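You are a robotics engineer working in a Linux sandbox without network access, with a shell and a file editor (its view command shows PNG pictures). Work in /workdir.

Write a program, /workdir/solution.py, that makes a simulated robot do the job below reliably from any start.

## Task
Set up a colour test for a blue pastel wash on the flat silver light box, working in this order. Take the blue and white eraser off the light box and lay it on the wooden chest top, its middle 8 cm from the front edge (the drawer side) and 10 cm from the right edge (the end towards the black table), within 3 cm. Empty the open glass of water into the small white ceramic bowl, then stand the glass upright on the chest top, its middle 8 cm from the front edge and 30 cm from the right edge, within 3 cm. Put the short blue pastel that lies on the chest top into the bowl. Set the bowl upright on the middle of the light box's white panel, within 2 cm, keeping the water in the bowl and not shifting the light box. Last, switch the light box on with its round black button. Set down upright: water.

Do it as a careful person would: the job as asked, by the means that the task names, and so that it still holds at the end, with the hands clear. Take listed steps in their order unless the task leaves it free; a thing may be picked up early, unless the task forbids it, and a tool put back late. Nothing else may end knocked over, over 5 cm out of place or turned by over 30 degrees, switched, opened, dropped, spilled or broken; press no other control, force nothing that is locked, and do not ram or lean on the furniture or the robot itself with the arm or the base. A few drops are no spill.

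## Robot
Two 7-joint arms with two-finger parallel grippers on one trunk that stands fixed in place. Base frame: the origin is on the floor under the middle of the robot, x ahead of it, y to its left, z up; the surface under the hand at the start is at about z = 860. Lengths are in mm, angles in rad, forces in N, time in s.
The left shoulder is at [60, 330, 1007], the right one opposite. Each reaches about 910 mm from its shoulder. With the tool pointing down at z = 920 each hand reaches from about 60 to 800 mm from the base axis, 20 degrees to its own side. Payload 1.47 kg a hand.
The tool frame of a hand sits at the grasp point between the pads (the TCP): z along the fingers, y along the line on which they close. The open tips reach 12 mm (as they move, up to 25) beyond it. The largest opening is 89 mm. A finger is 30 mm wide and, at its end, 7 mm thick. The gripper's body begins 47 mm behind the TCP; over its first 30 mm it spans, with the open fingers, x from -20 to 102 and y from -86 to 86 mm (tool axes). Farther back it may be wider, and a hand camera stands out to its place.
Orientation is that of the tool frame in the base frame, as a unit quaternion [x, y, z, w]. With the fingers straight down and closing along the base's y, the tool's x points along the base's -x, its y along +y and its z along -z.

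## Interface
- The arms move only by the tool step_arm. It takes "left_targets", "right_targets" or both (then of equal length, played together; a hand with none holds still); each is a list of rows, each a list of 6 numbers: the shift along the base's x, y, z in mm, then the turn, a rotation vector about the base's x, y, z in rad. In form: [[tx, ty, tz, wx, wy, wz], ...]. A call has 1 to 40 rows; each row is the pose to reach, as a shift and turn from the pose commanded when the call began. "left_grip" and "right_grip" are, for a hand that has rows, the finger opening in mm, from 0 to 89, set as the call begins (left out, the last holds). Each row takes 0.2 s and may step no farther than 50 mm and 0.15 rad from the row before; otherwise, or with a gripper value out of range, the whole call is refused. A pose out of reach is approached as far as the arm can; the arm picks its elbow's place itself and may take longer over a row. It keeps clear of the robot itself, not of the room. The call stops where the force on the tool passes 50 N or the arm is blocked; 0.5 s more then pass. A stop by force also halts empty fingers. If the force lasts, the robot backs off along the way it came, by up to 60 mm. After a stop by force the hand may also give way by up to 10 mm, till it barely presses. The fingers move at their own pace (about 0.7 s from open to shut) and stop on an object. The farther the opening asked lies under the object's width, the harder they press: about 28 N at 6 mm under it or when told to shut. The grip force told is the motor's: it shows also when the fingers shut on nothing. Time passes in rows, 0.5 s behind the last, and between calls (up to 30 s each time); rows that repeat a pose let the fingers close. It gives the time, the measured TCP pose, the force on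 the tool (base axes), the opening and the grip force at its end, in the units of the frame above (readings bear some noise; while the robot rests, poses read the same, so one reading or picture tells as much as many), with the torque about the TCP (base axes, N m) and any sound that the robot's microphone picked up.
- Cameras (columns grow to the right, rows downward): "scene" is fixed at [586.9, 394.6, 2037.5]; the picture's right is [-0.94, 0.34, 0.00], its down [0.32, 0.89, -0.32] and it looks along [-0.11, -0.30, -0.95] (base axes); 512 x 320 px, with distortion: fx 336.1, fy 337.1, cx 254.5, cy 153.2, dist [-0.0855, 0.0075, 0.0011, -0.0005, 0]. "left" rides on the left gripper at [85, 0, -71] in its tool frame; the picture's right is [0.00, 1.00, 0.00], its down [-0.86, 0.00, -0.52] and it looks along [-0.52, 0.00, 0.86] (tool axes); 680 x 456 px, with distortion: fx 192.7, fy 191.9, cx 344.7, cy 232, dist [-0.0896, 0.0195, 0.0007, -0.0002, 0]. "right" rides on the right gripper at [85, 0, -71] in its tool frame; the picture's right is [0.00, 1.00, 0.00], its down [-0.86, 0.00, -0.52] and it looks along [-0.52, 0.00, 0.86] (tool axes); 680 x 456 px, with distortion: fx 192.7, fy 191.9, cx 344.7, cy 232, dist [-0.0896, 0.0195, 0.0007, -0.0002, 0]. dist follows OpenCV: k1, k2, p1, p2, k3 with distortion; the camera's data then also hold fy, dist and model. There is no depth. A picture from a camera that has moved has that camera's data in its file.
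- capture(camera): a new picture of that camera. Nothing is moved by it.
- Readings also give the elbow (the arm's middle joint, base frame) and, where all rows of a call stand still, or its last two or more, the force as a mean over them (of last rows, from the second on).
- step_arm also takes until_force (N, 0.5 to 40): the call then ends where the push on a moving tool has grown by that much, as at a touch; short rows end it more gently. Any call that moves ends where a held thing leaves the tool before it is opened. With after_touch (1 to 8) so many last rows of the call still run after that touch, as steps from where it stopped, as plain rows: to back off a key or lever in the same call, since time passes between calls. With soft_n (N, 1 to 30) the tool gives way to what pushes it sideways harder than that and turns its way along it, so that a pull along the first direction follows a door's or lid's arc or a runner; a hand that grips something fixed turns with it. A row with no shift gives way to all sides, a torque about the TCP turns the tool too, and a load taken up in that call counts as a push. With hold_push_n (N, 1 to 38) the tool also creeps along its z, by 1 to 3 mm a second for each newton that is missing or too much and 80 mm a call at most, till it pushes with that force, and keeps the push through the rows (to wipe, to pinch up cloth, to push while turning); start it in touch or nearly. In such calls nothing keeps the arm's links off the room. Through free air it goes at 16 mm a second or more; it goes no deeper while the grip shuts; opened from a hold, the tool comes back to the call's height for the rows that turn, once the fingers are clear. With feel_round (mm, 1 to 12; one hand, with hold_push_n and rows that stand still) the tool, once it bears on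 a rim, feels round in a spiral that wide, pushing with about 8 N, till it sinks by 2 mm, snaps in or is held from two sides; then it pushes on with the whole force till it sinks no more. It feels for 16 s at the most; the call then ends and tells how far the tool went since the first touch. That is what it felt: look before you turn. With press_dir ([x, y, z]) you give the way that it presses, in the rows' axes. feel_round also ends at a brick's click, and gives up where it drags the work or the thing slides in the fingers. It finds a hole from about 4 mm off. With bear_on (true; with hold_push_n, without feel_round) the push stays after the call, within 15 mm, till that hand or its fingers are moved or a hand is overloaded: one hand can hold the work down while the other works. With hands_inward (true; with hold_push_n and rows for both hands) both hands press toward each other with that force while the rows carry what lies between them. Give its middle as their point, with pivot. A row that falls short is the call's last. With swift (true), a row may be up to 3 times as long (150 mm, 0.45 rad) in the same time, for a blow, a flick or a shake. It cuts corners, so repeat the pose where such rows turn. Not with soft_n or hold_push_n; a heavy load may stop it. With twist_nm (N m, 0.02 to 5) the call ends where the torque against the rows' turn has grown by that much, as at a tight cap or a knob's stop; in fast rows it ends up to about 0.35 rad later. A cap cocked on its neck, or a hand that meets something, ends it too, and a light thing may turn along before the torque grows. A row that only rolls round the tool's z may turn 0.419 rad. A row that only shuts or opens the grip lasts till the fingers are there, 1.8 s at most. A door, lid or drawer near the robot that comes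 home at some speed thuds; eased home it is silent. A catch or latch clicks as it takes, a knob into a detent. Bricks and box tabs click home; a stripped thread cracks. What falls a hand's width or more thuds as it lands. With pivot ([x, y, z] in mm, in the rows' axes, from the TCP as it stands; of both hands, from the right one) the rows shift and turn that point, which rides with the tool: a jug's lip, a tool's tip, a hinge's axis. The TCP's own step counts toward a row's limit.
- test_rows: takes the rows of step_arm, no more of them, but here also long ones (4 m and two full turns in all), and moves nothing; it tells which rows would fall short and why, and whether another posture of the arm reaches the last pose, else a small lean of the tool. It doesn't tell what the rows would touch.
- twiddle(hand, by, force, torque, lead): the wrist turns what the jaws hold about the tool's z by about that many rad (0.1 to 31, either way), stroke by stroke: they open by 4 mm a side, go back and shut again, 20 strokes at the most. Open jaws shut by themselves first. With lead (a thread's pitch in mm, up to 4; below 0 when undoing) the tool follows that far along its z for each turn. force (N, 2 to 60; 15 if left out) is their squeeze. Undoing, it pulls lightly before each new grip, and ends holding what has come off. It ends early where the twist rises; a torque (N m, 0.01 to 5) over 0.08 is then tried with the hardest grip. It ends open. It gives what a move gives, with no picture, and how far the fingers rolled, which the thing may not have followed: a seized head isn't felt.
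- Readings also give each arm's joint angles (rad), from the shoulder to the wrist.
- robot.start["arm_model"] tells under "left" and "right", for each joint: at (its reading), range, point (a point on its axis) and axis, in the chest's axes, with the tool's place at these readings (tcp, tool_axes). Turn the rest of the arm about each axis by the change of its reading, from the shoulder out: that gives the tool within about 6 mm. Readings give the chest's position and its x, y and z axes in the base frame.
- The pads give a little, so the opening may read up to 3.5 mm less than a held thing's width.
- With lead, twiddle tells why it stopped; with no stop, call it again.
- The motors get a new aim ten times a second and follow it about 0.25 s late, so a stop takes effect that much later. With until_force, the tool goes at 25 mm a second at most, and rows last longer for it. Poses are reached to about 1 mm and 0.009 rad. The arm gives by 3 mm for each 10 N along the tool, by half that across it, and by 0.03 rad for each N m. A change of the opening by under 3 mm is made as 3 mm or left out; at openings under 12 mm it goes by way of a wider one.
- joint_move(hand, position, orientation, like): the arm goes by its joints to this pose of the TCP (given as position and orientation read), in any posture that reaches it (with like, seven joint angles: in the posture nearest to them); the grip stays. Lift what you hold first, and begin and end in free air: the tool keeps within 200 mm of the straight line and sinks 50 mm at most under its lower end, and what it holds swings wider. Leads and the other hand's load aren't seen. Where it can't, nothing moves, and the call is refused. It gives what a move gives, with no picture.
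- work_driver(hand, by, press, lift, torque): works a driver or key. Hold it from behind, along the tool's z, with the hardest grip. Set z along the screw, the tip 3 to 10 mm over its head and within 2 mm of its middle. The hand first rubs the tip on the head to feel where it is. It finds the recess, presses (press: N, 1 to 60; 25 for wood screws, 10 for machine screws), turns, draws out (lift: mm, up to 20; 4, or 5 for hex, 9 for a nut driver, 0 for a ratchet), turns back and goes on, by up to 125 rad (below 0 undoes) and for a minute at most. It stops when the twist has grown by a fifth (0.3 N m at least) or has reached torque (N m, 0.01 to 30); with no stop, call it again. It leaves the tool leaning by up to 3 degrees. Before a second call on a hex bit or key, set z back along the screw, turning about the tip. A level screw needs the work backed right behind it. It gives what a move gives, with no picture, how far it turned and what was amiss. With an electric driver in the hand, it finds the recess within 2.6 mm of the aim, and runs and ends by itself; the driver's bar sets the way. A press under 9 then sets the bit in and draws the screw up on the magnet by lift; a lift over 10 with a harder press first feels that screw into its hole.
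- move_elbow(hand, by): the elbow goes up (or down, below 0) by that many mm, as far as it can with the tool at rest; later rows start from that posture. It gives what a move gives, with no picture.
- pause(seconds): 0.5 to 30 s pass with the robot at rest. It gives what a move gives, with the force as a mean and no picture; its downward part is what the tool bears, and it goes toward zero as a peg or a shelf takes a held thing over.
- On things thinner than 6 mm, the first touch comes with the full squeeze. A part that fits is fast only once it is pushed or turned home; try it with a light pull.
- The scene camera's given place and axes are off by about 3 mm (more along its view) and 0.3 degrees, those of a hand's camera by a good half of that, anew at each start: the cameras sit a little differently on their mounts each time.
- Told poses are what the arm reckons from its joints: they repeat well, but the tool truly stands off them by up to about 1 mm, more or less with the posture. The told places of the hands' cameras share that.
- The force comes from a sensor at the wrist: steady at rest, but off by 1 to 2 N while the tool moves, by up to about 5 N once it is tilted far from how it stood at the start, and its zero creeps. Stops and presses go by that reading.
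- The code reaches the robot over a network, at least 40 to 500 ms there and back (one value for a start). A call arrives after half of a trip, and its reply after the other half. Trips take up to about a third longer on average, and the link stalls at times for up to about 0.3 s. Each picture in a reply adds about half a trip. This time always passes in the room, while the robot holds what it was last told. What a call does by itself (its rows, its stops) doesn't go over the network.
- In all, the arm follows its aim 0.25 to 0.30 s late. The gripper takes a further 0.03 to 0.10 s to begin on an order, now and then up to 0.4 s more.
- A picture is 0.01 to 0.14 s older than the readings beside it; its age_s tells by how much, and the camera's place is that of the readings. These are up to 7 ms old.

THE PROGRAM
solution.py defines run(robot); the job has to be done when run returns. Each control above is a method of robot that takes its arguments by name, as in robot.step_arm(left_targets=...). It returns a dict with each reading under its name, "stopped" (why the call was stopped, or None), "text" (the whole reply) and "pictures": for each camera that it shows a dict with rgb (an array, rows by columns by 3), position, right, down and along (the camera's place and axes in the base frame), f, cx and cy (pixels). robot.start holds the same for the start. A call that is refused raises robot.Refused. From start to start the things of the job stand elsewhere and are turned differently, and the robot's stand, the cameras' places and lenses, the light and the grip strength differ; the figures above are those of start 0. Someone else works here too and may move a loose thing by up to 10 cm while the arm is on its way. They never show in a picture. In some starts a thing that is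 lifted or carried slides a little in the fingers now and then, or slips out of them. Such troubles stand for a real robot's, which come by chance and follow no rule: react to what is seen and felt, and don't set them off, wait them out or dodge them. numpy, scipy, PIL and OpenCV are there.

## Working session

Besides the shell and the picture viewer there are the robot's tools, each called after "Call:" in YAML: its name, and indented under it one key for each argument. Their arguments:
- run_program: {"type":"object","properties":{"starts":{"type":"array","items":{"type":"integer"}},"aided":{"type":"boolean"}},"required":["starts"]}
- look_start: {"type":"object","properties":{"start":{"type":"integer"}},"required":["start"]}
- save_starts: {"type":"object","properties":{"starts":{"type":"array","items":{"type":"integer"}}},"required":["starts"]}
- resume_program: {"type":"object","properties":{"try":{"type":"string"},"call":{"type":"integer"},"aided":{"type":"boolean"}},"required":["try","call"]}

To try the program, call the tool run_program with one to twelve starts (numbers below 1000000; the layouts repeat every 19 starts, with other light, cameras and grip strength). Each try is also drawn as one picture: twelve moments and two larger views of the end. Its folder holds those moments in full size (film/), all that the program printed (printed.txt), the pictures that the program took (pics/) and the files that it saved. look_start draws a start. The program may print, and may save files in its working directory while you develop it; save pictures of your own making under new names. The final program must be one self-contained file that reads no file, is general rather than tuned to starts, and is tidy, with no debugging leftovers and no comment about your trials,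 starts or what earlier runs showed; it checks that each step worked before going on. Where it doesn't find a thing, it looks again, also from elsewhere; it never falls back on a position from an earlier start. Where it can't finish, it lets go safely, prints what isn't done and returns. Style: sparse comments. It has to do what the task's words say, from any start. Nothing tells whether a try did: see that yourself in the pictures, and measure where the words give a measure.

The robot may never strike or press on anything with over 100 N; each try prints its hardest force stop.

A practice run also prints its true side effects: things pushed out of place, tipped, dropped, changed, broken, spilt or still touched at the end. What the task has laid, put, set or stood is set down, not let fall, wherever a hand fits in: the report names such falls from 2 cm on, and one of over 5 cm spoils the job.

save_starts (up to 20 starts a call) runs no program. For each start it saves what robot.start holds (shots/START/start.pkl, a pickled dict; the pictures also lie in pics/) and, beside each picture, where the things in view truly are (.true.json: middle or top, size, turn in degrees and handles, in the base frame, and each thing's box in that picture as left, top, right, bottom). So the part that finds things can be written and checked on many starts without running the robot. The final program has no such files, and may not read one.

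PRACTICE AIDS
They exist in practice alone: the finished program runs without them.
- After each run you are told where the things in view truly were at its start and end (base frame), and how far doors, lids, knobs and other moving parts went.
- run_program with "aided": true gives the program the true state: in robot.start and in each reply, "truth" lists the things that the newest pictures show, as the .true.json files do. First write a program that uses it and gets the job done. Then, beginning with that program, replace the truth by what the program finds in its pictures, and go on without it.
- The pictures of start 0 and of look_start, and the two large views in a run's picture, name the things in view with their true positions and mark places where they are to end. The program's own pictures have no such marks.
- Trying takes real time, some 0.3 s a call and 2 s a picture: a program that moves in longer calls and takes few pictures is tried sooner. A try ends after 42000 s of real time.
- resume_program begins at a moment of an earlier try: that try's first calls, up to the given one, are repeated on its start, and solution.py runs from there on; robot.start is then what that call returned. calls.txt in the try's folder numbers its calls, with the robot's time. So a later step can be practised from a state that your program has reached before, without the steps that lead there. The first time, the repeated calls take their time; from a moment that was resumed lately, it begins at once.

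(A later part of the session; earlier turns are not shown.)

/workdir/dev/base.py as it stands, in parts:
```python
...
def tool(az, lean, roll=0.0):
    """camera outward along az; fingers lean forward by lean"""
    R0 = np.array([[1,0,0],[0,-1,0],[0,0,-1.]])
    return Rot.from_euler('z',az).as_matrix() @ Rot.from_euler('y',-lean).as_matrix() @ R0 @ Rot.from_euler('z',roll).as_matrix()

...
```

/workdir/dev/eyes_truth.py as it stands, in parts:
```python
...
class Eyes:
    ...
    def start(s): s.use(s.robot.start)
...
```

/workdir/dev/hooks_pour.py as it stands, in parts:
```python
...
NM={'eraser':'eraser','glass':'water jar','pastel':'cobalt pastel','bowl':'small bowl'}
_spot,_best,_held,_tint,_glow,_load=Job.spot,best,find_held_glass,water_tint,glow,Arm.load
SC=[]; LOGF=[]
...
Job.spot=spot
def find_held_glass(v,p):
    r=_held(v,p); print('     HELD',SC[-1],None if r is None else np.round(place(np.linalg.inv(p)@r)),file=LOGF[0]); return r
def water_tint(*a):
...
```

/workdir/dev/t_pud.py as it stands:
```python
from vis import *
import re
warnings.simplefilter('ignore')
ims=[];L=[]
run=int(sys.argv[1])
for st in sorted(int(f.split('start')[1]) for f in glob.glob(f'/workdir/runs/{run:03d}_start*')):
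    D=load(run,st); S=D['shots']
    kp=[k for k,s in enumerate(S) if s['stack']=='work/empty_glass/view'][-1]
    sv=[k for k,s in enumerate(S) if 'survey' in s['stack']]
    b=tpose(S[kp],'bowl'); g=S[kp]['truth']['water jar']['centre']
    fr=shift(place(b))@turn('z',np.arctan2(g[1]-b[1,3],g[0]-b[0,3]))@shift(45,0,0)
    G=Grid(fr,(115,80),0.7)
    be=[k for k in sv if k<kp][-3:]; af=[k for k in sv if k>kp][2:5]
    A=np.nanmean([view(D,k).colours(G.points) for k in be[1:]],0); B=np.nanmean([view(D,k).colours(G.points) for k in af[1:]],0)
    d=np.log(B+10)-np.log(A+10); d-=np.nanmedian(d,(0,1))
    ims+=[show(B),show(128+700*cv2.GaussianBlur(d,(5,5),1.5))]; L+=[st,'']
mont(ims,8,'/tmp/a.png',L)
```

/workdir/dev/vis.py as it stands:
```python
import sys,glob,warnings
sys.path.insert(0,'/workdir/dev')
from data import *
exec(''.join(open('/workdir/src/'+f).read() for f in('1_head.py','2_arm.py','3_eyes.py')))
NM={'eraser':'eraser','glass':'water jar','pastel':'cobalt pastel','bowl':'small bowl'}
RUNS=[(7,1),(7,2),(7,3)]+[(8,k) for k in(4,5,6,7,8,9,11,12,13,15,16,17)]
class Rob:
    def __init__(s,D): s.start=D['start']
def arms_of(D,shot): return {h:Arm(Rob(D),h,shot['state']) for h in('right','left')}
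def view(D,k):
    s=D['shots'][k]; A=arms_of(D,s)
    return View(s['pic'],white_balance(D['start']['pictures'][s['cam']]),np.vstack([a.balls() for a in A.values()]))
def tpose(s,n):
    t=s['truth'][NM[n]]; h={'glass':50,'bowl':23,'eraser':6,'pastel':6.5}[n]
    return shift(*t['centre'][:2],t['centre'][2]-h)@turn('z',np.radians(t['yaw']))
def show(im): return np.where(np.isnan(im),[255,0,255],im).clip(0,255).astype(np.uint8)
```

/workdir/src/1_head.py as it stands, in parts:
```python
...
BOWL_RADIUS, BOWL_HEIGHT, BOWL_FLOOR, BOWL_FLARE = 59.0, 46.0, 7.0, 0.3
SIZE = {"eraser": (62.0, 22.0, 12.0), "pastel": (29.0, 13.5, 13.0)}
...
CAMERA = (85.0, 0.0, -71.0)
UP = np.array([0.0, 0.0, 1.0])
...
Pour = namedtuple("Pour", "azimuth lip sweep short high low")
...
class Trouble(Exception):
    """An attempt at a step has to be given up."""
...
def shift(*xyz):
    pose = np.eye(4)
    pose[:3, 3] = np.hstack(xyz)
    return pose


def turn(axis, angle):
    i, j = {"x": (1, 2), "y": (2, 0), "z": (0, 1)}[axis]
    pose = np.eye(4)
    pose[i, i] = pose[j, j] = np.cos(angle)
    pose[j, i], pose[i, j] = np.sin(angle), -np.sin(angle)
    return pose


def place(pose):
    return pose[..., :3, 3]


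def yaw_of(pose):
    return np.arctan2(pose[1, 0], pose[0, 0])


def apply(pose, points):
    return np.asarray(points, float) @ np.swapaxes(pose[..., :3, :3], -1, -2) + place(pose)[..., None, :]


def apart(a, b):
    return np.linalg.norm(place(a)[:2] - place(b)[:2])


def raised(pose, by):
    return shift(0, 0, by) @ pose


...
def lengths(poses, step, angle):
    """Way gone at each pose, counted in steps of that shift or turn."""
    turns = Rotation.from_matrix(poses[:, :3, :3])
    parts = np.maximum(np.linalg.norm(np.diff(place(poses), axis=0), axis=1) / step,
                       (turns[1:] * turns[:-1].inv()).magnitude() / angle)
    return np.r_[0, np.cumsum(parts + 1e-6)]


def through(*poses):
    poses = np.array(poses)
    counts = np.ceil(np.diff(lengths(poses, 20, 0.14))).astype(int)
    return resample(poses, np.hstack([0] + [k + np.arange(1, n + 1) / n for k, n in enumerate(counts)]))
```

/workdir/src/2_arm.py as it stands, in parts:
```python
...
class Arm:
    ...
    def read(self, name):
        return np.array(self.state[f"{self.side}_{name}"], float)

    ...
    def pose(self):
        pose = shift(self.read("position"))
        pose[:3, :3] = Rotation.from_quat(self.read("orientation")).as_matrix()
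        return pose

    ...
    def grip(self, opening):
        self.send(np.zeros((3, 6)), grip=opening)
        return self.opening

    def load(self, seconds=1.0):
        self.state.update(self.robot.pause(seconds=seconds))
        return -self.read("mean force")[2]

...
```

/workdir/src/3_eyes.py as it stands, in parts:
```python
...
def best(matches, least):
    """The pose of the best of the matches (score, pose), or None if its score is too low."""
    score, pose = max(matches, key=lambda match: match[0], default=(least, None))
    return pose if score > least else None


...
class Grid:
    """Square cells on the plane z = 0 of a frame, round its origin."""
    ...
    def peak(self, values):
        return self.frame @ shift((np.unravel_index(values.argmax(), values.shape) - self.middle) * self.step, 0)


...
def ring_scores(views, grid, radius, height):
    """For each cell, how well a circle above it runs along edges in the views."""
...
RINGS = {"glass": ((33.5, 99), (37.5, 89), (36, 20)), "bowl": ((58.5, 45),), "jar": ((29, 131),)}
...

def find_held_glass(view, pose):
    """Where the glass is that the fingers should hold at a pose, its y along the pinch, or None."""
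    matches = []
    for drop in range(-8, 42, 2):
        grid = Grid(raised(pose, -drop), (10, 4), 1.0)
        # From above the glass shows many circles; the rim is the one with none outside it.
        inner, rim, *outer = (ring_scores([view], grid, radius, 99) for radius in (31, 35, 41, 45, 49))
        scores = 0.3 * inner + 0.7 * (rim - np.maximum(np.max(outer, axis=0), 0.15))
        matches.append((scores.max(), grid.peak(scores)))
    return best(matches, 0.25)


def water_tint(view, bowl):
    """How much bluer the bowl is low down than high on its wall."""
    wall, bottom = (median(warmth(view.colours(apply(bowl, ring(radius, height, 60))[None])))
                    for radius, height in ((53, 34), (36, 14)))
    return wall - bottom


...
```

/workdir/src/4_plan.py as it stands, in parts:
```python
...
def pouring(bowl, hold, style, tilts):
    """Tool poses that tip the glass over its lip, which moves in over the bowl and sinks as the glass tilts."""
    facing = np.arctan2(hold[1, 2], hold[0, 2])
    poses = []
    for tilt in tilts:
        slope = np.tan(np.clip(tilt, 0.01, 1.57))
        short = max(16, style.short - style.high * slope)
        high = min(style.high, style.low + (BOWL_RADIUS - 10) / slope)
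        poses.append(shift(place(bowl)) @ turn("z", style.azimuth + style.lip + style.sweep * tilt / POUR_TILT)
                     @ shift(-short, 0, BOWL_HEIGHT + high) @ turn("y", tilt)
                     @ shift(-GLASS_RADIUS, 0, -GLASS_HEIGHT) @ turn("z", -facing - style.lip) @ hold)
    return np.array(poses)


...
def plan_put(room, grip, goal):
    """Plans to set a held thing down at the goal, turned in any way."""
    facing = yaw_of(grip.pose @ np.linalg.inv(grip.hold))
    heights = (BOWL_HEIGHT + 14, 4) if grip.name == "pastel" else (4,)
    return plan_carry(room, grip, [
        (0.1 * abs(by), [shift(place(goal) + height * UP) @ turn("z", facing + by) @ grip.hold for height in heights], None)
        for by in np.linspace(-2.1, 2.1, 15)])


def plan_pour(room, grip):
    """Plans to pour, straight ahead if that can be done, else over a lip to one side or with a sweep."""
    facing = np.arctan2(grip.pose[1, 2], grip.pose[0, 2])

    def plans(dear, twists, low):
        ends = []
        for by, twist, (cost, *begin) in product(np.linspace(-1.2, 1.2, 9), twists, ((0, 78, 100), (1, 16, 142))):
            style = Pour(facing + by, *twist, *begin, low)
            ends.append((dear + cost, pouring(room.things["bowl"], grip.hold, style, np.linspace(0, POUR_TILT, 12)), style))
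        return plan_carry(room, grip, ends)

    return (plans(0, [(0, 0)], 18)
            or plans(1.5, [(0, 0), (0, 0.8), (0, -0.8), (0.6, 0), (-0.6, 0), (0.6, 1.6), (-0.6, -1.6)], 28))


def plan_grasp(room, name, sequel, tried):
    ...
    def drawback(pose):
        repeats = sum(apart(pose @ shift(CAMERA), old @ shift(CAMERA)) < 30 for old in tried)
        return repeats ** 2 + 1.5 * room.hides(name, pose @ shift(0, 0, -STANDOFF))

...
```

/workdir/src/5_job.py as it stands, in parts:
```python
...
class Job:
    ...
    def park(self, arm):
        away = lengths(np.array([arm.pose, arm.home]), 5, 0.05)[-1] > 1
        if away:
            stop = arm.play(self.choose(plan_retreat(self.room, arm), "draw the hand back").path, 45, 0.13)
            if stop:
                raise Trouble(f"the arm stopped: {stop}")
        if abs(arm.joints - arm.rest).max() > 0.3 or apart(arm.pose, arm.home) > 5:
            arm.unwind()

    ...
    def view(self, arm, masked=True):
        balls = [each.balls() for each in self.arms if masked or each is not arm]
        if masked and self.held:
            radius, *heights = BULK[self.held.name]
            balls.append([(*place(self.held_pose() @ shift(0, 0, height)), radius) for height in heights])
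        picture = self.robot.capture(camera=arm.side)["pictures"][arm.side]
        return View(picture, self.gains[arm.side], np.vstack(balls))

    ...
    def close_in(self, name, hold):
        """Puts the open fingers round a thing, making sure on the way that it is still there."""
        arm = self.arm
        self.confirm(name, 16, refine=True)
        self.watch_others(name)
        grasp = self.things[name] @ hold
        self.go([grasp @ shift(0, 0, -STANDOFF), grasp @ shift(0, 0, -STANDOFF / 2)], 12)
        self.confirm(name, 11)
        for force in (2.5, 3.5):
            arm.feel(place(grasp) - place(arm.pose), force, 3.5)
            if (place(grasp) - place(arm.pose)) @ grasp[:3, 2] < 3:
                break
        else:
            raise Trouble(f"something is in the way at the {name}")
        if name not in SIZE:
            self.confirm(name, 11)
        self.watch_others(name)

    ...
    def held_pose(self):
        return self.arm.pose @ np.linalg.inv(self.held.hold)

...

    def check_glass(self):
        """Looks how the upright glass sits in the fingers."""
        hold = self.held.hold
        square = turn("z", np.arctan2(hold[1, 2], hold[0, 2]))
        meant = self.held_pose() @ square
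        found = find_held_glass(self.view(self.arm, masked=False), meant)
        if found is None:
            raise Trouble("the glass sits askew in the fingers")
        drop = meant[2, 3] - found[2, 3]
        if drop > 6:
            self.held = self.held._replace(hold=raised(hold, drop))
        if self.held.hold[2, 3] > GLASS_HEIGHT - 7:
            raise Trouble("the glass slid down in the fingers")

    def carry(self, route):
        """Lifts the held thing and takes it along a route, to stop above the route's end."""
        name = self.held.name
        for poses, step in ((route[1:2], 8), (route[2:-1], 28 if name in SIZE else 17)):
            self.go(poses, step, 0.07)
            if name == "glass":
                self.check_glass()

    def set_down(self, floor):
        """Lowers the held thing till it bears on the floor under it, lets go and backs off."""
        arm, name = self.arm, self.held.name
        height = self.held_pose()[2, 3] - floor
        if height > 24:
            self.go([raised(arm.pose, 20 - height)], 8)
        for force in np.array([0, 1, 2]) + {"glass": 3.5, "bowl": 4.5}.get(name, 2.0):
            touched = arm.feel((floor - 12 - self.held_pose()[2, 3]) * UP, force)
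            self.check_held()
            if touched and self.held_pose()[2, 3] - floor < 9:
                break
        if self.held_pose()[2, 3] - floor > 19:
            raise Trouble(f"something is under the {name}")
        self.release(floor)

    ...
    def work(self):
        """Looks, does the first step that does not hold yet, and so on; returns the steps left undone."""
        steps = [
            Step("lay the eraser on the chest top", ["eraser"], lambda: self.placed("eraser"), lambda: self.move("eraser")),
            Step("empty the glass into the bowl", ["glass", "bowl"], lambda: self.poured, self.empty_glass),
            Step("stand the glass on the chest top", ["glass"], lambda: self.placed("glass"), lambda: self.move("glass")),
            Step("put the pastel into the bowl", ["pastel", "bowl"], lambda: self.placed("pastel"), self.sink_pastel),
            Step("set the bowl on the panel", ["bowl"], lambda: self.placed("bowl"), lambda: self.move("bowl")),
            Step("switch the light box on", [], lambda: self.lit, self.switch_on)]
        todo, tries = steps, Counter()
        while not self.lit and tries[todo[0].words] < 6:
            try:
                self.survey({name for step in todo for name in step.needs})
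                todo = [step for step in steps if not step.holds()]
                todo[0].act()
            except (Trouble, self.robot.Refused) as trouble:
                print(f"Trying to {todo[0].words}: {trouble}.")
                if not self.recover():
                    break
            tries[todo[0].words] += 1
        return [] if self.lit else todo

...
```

```bash
cd /workdir/dev && sed -i "s/L+=\[st,''\]/L+=[st,re.findall('PACE.*|$',open(f'\/workdir\/runs\/{run:03d}_start{st}\/printed.txt').read())[0]]/; s/G=Grid(fr,(115,80),0.7)/G=Grid(fr@shift(-40,0,0),(165,110),1)/; s/    kp=\[k for k,s in enumerate(S) if s\['stack'\]=='work\/empty_glass\/view'\]\[-1\]/    kp=[k for k,s in enumerate(S) if s['stack'].endswith('empty_glass\/view')]\n    if not kp: continue\n    kp=kp[-1]/" t_pud.py && python t_pud.py 11; cd ..; for s in 21 22 23 25 26 30 41 42 44 45 49; do echo $s $(grep PACE runs/011_start$s/printed.txt) $(grep "LOAD\|TINT" runs/011_start$s/log.txt); done;  grep -n "carry\|take/grip\|TRUE water\|LOAD\|HELD\|recover" runs/011_start40/log.txt | grep -v shot | cut -c1-200
```

```text
21 PACE 0.135 LOAD 2.63 LOAD 1.68 LOAD 1.70 LOAD 1.75 TINT 0.080
22 PACE 0.055 LOAD 2.13 LOAD 3.50 LOAD 3.49 LOAD 1.56 TINT 0.075
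23 PACE 0.135 LOAD 1.52 LOAD 3.48 LOAD 3.47 LOAD 0.83 TINT 0.079
25 PACE 0.036 LOAD 1.86 LOAD 2.06 LOAD 2.07 LOAD 1.77 TINT 0.079
26 PACE 0.055 LOAD 2.03 LOAD 1.67 LOAD 1.68 LOAD 1.74 TINT 0.078
30 PACE 0.085 LOAD 2.74 LOAD 0.99 LOAD 0.99 LOAD 1.90 TINT 0.083
41 PACE 0.036 LOAD 2.22 LOAD 1.39 LOAD 1.39 LOAD 1.79 TINT 0.083
42 PACE 0.036 LOAD 2.19 LOAD 1.74 LOAD 1.72 LOAD 1.56 TINT 0.080
44 PACE 0.135 LOAD 2.01 LOAD 1.47 LOAD 1.46 LOAD 1.38 TINT 0.076
45 PACE 0.036 LOAD 2.64 LOAD 1.38 LOAD 1.34 LOAD 1.34 LOAD 1.99 TINT 0.084
49 PACE 0.135 LOAD 2.55 LOAD 2.20 LOAD 2.21 LOAD 2.01 TINT 0.081
34:31 t 69.4 empty_glass/bring_to_bowl/take/grip r [522.4, 0.4, 939.3] F [0.7, 2.9, 1.5] M [-0.14, 0.2, -0.41] w 72.4 20.5 q [-1.1, -1.2, 1.7, 1.9, 0.3, 0.9, 1.3] 
35:33 t 72.3 empty_glass/bring_to_bowl/carry/go r [522.7, 1.0, 985.4] F [1.1, 3.5, -0.7] M [-0.16, 0.27, -0.44] w 72.0 20.2 q [-1.1, -1.2, 1.6, 1.8, 0.3, 1.0, 1.3] 
36:     TRUE water jar [522.0, 1.0, 935.0] yaw -91.0 tilt 1
38:     HELD 0.53 [  1.   1. -28.]
39:35 t 77.1 recover/let_go/set_down/feel r [523.2, 0.6, 961.2] F [0.6, 3.8, 1.3] M [-0.19, 0.18, -0.46] w 72.0 20.0 q [-1.1, -1.2, 1.6, 1.8, 0.3, 0.9, 1.3] stopped in row 16 (right hand): the force o
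40:     TRUE water jar [523.0, 0.0, 910.0] yaw -91.0 tilt 1
41:36 t 78.5 recover/let_go/set_down/release/grip r [523.2, 0.6, 961.2] F [0.8, 3.7, 1.7] M [-0.2, 0.25, -0.44] w 88.0 0.0 q [-1.1, -1.2, 1.6, 1.8, 0.3, 0.9, 1.3] 
42:37 t 80.8 recover/let_go/set_down/release r [513.7, 8.5, 1019.3] F [1.0, 3.6, 1.5] M [-0.19, 0.23, -0.44] w 88.0 0.0 q [-1.1, -1.1, 1.5, 1.8, 0.3, 1.1, 1.2] 
69:60 t 139.0 empty_glass/bring_to_bowl/take/grip r [525.8, 0.2, 939.9] F [0.3, 2.3, 4.1] M [-0.12, 0.21, -0.43] w 72.4 20.9 q [-1.1, -1.2, 1.7, 1.9, 0.3, 0.9, 1.3] 
70:62 t 141.8 empty_glass/bring_to_bowl/carry/go r [525.7, 1.1, 984.3] F [0.4, 3.7, 1.5] M [-0.21, 0.21, -0.41] w 64.8 0.1 q [-1.1, -1.2, 1.6, 1.8, 0.3, 1.0, 1.3] stopped in row 9 (right hand): the he
71:     TRUE water jar [528.0, 0.0, 910.0] yaw -94.0 tilt 0
72:63 t 143.4 empty_glass/bring_to_bowl/carry/go/load/load r [525.7, 1.0, 984.4] F [0.7, 3.3, 1.8] M [-0.15, 0.25, -0.41] w 64.8 0.1 q [-1.1, -1.2, 1.6, 1.8, 0.3, 1.0, 1.3] 
73:     LOAD -1.63
74:64 t 145.3 empty_glass/bring_to_bowl/carry/go/check_held r [525.5, 1.0, 1024.2] F [0.7, 3.2, 1.3] M [-0.17, 0.21, -0.4] w 88.7 0.0 q [-1.1, -1.1, 1.5, 1.8, 0.3, 1.0, 1.2] 
101:87 t 205.8 empty_glass/bring_to_bowl/take/grip r [529.6, 1.2, 939.2] F [-0.2, 1.5, 1.3] M [-0.21, 0.19, -0.17] w 72.7 25.3 q [-1.2, -0.7, 1.8, 2.0, 0.2, 0.6, 1.0] 
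102:89 t 212.2 empty_glass/bring_to_bowl/carry/go r [529.5, 2.3, 985.5] F [0.5, 1.6, -1.6] M [-0.18, 0.11, -0.17] w 71.6 21.7 q [-1.1, -0.7, 1.7, 2.0, 0.2, 0.7, 1.0] 
103:     TRUE water jar [527.0, 3.0, 927.0] yaw -98.0 tilt 0
105:     HELD 0.53 [ -1.   3. -34.]
106:91 t 216.1 recover/let_go/set_down/feel r [529.9, 1.6, 968.7] F [0.5, 1.9, -1.3] M [-0.2, 0.15, -0.18] w 71.6 21.4 q [-1.2, -0.7, 1.7, 2.0, 0.2, 0.7, 1.0] stopped in row 11 (right hand): the force
107:     TRUE water jar [527.0, 2.0, 910.0] yaw -98.0 tilt 0
108:92 t 217.6 recover/let_go/set_down/release/grip r [530.0, 1.6, 968.7] F [0.5, 1.4, 0.8] M [-0.16, 0.12, -0.15] w 88.7 0.1 q [-1.2, -0.7, 1.7, 2.0, 0.2, 0.7, 1.0] 
109:93 t 219.9 recover/let_go/set_down/release r [522.0, 5.0, 1030.6] F [0.7, 1.3, 0.5] M [-0.14, 0.13, -0.14] w 88.7 0.0 q [-1.1, -0.6, 1.6, 1.9, 0.1, 0.8, 1.0] 
```

View /tmp/a.png

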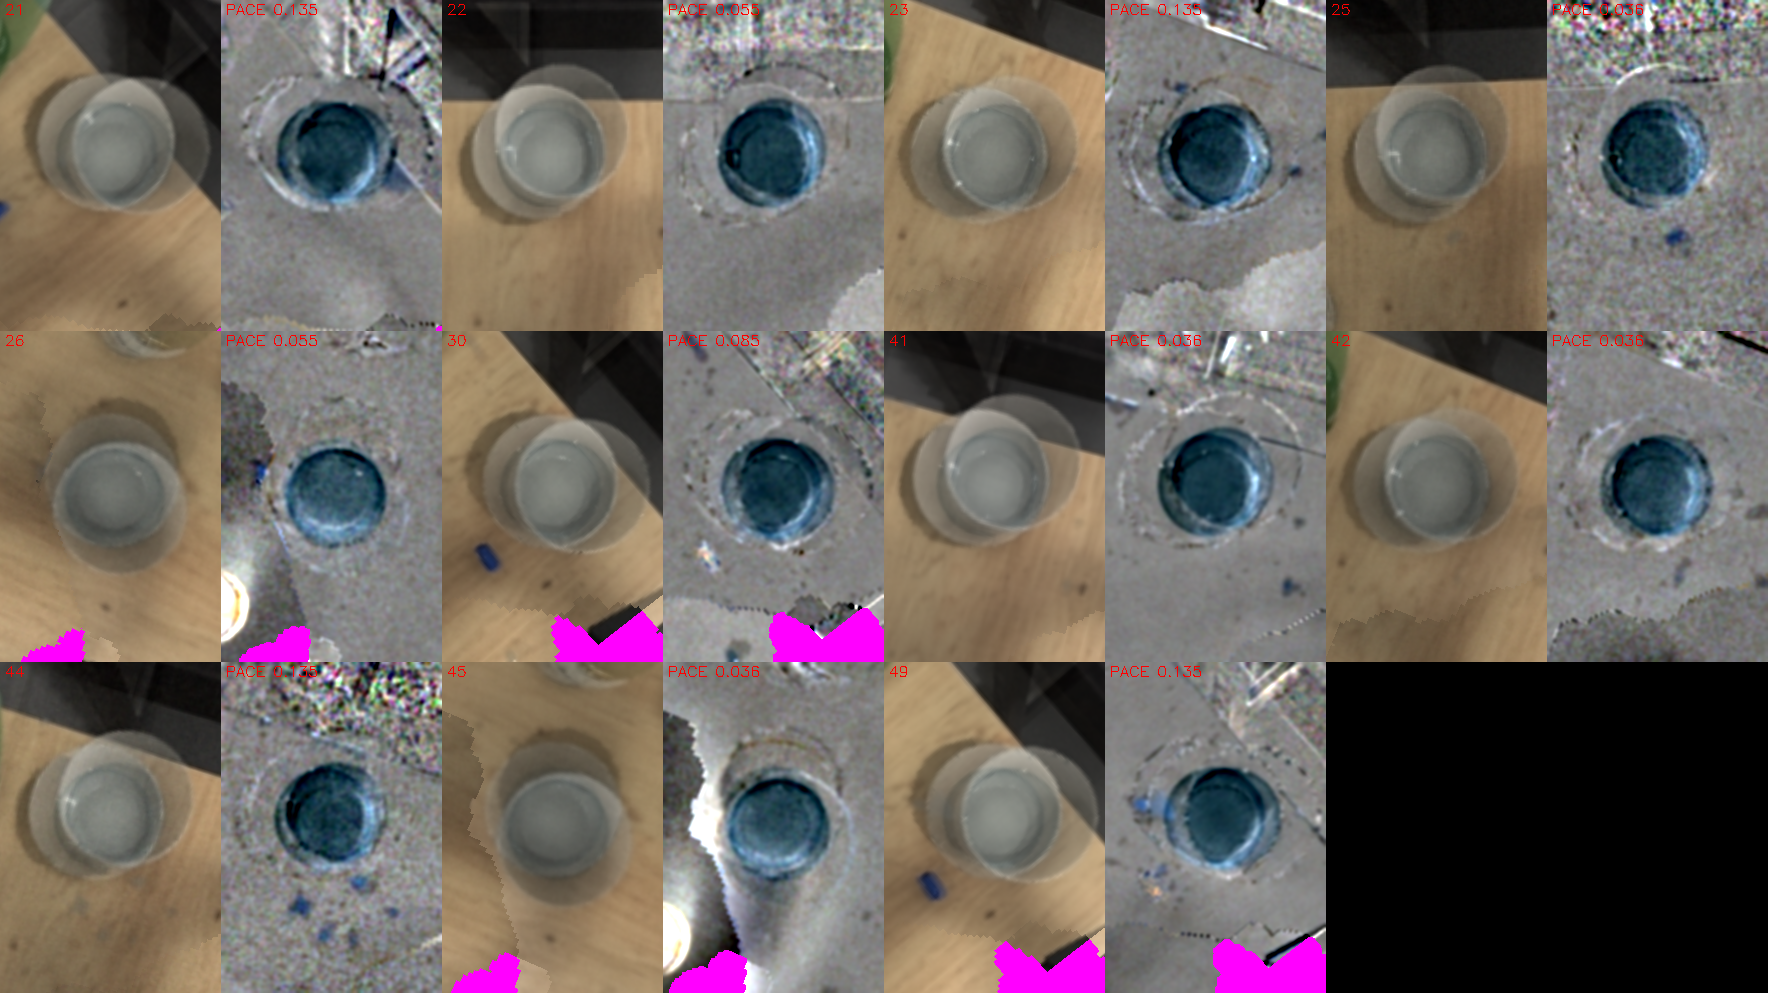

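```bash
cd /workdir && python - <<'E'
def sub(f,a,b,n=1):
    s=open(f).read(); assert s.count(a)==n,(f,a,s.count(a)); open(f,'w').write(s.replace(a,b))
H,A,E,P,J=['src/'+x for x in('1_head.py','2_arm.py','3_eyes.py','4_plan.py','5_job.py')]
s=open(E).read(); a=s.index('def find_held_glass'); b=s.index('def water_tint')
open(E,'w').write(s[:a]+'''def find_held(view, name, pose):
    """Where the glass or bowl is that the fingers should hold at a pose, its x the way they point, or None."""
    matches = []
    for drop in range(-8, 42, 2):
        grid = Grid(raised(pose, -drop), (10, 4), 1.0)
        if name == "bowl":
            scores = ring_scores([view], grid, *RINGS[name][0])
        else:
            # From above the glass shows many circles; the rim is the one with none outside it.
            inner, rim, *outer = (ring_scores([view], grid, radius, 99) for radius in (31, 35, 41, 45, 49))
            scores = 0.3 * inner + 0.7 * (rim - np.maximum(np.max(outer, axis=0), 0.15))
        matches.append((scores.max(), grid.peak(scores)))
    return best(matches, 0.25)


'''+s[b:])
E
cd dev; cat > t_hb.py <<'E'
from vis import *
warnings.simplefilter('ignore')
for st in (20,21,22,23,24,25,26,30,32,34,35,37):
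    D=load(10,st); S=D['shots']
    k=[k for k,s in enumerate(S) if s['stack']=='work/move/take/close_in/confirm/view'][-1]; s=S[k]
    A=arms_of(D,s)[s['cam']]; b=shift(place(tpose(s,'bowl')))@turn('z',np.arctan2(A.pose[1,2],A.pose[0,2])); v=view(D,k)
    out=[]
    for d in (0,8,16):
        f=find_held(v,'bowl',raised(b,d)); out.append(None if f is None else np.round(place(np.linalg.inv(b)@f)).tolist())
    print(st,out,[round(float(ring_scores([v],Grid(raised(b,-d),(10,4),1.),58.5,45).max()),2) for d in range(-8,42,4)])
E
python t_hb.py
```

```text
20 [[-1.0, 1.0, 0.0], [-1.0, 1.0, 0.0], [-1.0, 1.0, 0.0]] [0.37, 0.57, 0.69, 0.52, 0.41, 0.35, 0.34, 0.35, 0.44, 0.5, 0.47, 0.36, 0.3]
21 [[-1.0, -2.0, 2.0], [-1.0, -2.0, 2.0], [-1.0, -2.0, 2.0]] [0.35, 0.71, 0.63, 0.42, 0.32, 0.32, 0.26, 0.28, 0.41, 0.47, 0.47, 0.4, 0.32]
22 [[-1.0, -4.0, 2.0], [-1.0, -4.0, 2.0], [-1.0, -4.0, 2.0]] [0.3, 0.67, 0.61, 0.41, 0.37, 0.33, 0.3, 0.34, 0.46, 0.48, 0.48, 0.47, 0.37]
23 [[-1.0, 1.0, -2.0], [-1.0, 1.0, -2.0], [-1.0, 1.0, -2.0]] [0.25, 0.45, 0.58, 0.69, 0.54, 0.38, 0.35, 0.37, 0.33, 0.36, 0.42, 0.4, 0.34]
24 [[1.0, 1.0, 0.0], [1.0, 1.0, 0.0], [1.0, 1.0, 0.0]] [0.4, 0.51, 0.7, 0.53, 0.46, 0.4, 0.34, 0.33, 0.4, 0.48, 0.52, 0.44, 0.42]
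25 [[1.0, -2.0, 2.0], [1.0, -2.0, 2.0], [1.0, -2.0, 2.0]] [0.31, 0.68, 0.58, 0.36, 0.3, 0.3, 0.3, 0.32, 0.42, 0.47, 0.45, 0.42, 0.32]
26 [[0.0, 0.0, 4.0], [0.0, 0.0, 4.0], [0.0, 0.0, 4.0]] [0.51, 0.69, 0.66, 0.44, 0.37, 0.34, 0.34, 0.41, 0.47, 0.53, 0.41, 0.35, 0.3]
30 [[-2.0, -4.0, 4.0], [-2.0, -4.0, 4.0], [-2.0, -4.0, 4.0]] [0.33, 0.73, 0.63, 0.36, 0.28, 0.25, 0.27, 0.34, 0.41, 0.48, 0.43, 0.41, 0.3]
32 [[1.0, 2.0, 0.0], [1.0, 2.0, 0.0], [1.0, 2.0, 0.0]] [0.22, 0.45, 0.66, 0.59, 0.42, 0.38, 0.39, 0.38, 0.43, 0.45, 0.52, 0.44, 0.37]
34 [[0.0, -2.0, 2.0], [0.0, -2.0, 2.0], [0.0, -2.0, 2.0]] [0.44, 0.63, 0.66, 0.49, 0.36, 0.36, 0.39, 0.34, 0.41, 0.47, 0.38, 0.28, 0.3]
35 [[-2.0, 2.0, 0.0], [-2.0, 2.0, 0.0], [-2.0, 2.0, 0.0]] [0.25, 0.57, 0.7, 0.55, 0.44, 0.37, 0.35, 0.38, 0.41, 0.48, 0.52, 0.4, 0.33]
37 [[-3.0, -4.0, 2.0], [-3.0, -4.0, 2.0], [-3.0, -4.0, 2.0]] [0.27, 0.6, 0.69, 0.46, 0.33, 0.28, 0.29, 0.31, 0.43, 0.48, 0.5, 0.45, 0.42]
```

```bash
cd /workdir && python - <<'E'
def sub(f,a,b,n=1):
    s=open(f).read(); assert s.count(a)==n,(f,a,s.count(a)); open(f,'w').write(s.replace(a,b))
H,A,E,P,J=['src/'+x for x in('1_head.py','2_arm.py','3_eyes.py','4_plan.py','5_job.py')]
s=open(J).read(); a=s.index('    def check_glass'); b=s.index('    def carry')
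open(J,'w').write(s[:a]+'''    def check_seat(self):
        """Looks how the upright glass or bowl sits in the fingers."""
        name, hold = self.held.name, self.held.hold
        meant = self.held_pose() @ turn("z", facing(hold))
        found = find_held(self.view(self.arm, masked=False), name, meant)
        if found is None:
            raise Trouble(f"the {name} sits askew in the fingers")
        drop = meant[2, 3] - found[2, 3]
        if drop > 11:
            self.held = self.held._replace(hold=raised(hold, drop))
            raise Trouble(f"the {name} slid down in the fingers")

'''+s[b:])
sub(J,'''            if name == "glass":
                self.check_glass()''','''            if name not in SIZE:
                self.check_seat()''')
sub(J,'(floor - 12 - self.held_pose()[2, 3]) * UP','(floor - 40 - self.held_pose()[2, 3]) * UP')
sub(J,'self.held_pose()[2, 3] - floor < 9','self.held_pose()[2, 3] - floor < 10')
sub(J,'tries[todo[0].words] < 6','tries[todo[0].words] < 9')
sub(H,'''def apply(pose''','''def facing(tool):
    """The azimuth towards which the fingers lean."""
    return np.arctan2(tool[1, 2], tool[0, 2])


def apply(pose''')
sub(P,'''    facing = np.arctan2(hold[1, 2], hold[0, 2])
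''','')
sub(P,'turn("z", -facing - style.lip)','turn("z", -facing(hold) - style.lip)')
sub(P,'''    facing = yaw_of(grip.pose''','''    yaw = yaw_of(grip.pose''')
sub(P,'turn("z", facing + by)','turn("z", yaw + by)')
sub(P,'''    facing = np.arctan2(grip.pose[1, 2], grip.pose[0, 2])

''','')
sub(P,'Pour(facing + by,','Pour(facing(grip.pose) + by,')
sub(P,'plans(0, [(0, 0)], 18)','plans(0, [(0, 0)], 13)')
sub(P,'(BOWL_HEIGHT + 14, 4)','(BOWL_HEIGHT + 4, 4)')
sub(P,'sum(apart(pose @ shift(CAMERA), old @ shift(CAMERA)) < 30 for old in tried)','sum(alike(pose, old, 30, 0.25) for old in tried)')
sub(H,'''def through(''','''def alike(a, b, step, angle):
    return lengths(np.array([a, b]), step, angle)[-1] < 1


def through(''')
sub(J,'''        away = lengths(np.array([arm.pose, arm.home]), 5, 0.05)[-1] > 1
        if away:
''','''        if not alike(arm.pose, arm.home, 5, 0.05):
''')
sub(J,'or apart(arm.pose, arm.home) > 5:','or not alike(arm.pose, arm.home, 5, 0.05):')
sub('dev/mock.py','check_glass','check_seat')
sub('dev/hooks.py','best,find_held_glass,','best,find_held,')
sub('dev/hooks.py','''def find_held_glass(v,p):
    r=_held(v,p); print('     HELD',''','''def find_held(v,n,p):
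    r=_held(v,n,p); print('     HELD',n,''')
E
cat dev/hooks.py > dev/hooks_pour.py; cat >> dev/hooks_pour.py <<'E'
_run0=_run
def _run(robot):
    global POUR_PACE
    POUR_PACE=[0.05,0.062,0.076][int(robot.start['pictures']['scene']['rgb'].astype(int).sum())%3]
    print('PACE',POUR_PACE); _run0(robot)
E
./build.sh dev/hooks_pour.py; cd dev; export OMP_NUM_THREADS=1 OPENBLAS_NUM_THREADS=1; python mock.py 'range(0,19,2)' > /tmp/m0 2>&1 & python mock.py 'range(1,19,2)' > /tmp/m1 2>&1; wait; cat /tmp/m0 /tmp/m1 | sed 's/take:l[0-9.]*\/w22[^ ]* //; s/take:[lr][0-9.]*\/w5,26.*//'
```

```text
1287 solution.py
0 0 ok 29s n89 set:l2.4/z46 take:r0.8/w74,89,1.0 brin:r0.8/z46,78 set:r0.2/z46 take:r2.2/w14,34,0.0 brin:r2.1/z46 
2 0 ok 34s n86 set:l2.1/z46 take:r1.5/w74,89,1.0 brin:r1.3/z46,78 set:r0.2/z46 take:r2.2/w14,34,0.0 brin:r2.2/z46 
4 0 ok 24s n88 set:l2.1/z46 back:l-1.1/264 take:r0.7/w74,89,1.0 brin:r0.7/z46,78 set:r0.2/z46 take:l2.3/w14,34,0.2 brin:l2.1/z46 
6 0 ok 32s n89 set:l2.1/z46 back:l-1.2/134 take:l2.0/w74,89,1.0 brin:l2.0/z46,78 set:l0.3/z46 take:r2.8/w14,34,0.4 brin:r2.2/z46 
8 0 ok 23s n87 set:l2.1/z46 take:r0.6/w74,89,1.0 brin:r0.5/z46,78 set:r0.2/z46 take:l2.7/w14,34,0.4 brin:l2.1/z46 
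10 0 ok 20s n89 set:l2.1/z46 back:l-1.4/134 take:r0.6/w74,89,1.0 brin:r0.6/z46,78 set:r0.2/z46 take:r8.0/w14,26,0.2 brin:r4.5/z46 
12 0 ok 20s n89 set:l2.1/z46 take:r0.6/w74,89,1.0 brin:r0.5/z46,78 set:r0.2/z46 take:r2.5/w14,34,0.2 brin:r2.2/z46 
14 0 ok 13s n88 set:l2.1/z46 take:r0.6/w74,89,1.0 brin:r0.6/z46,78 set:r0.2/z46 take:r5.6/w29,49,0.2 brin:r3.1/z46 
16 0 ok 12s n89 set:l3.3/z46 take:l0.6/w74,89,1.0 brin:l0.5/z46,78 set:l0.3/z46 take:r5.5/w14,34,0.6 brin:r3.5/z46 
18 0 ok 28s n86 set:l3.1/z46 take:r0.6/w74,89,1.0 brin:r0.5/z46,78 set:r0.2/z46 take:r2.3/w14,34,0.2 brin:r2.2/z46 
1 0 ok 13s n89 set:l2.2/z46 take:r0.9/w74,89,1.0 brin:r0.8/z46,78 set:r3.5/z46 take:l3.5/w14,34,0.4 brin:l2.6/z46 
3 0 ok 46s n88 set:l2.3/z46 back:l-1.1/266 take:r0.6/w74,89,1.0 brin:r0.6/z46,78 set:r0.2/z46 take:r2.2/w14,34,0.2 brin:r2.0/z46 
5 0 ok 18s n85 set:l2.1/z46 take:r2.2/w74,89,1.0 brin:r4.0/z46,78 set:r0.2/z46 take:r2.5/w14,34,0.0 brin:r2.5/z46 
7 0 ok 23s n88 set:l3.9/z86 take:l1.8/w74,89,1.0 brin:l1.7/z46,78 set:l0.2/z46 take:r2.7/w14,34,0.2 brin:r2.5/z46 
9 0 ok 24s n87 set:l4.1/z46 take:r0.6/w74,89,1.0 brin:r0.5/z46,78 set:r0.2/z46 take:r2.4/w14,34,0.2 brin:r2.3/z46 
11 0 ok 29s n87 set:l2.5/z46 back:l-1.0/241 take:l1.9/w74,89,1.0 brin:l1.9/z46,78 set:l0.3/z46 take:r5.3/w29,49,0.2 brin:r3.0/z46 
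13 0 ok 14s n87 set:l3.3/z46 back:l-1.1/294 take:r2.2/w74,89,1.0 brin:r1.4/z46,78 set:r0.2/z46 take:r2.6/w14,34,0.0 brin:r2.3/z46 
15 0 ok 14s n86 set:l2.2/z46 take:r1.0/w74,89,1.0 brin:r0.8/z46,78 set:r0.2/z46 take:r3.6/w14,34,0.0 brin:r2.8/z46 
17 0 ok 23s n88 set:l2.3/z46 take:r1.2/w74,89,1.0 brin:r0.9/z46,78 set:r0.2/z46 back:r-0.3/102 take:l2.8/w14,34,0.4 brin:l2.2/z46 
```

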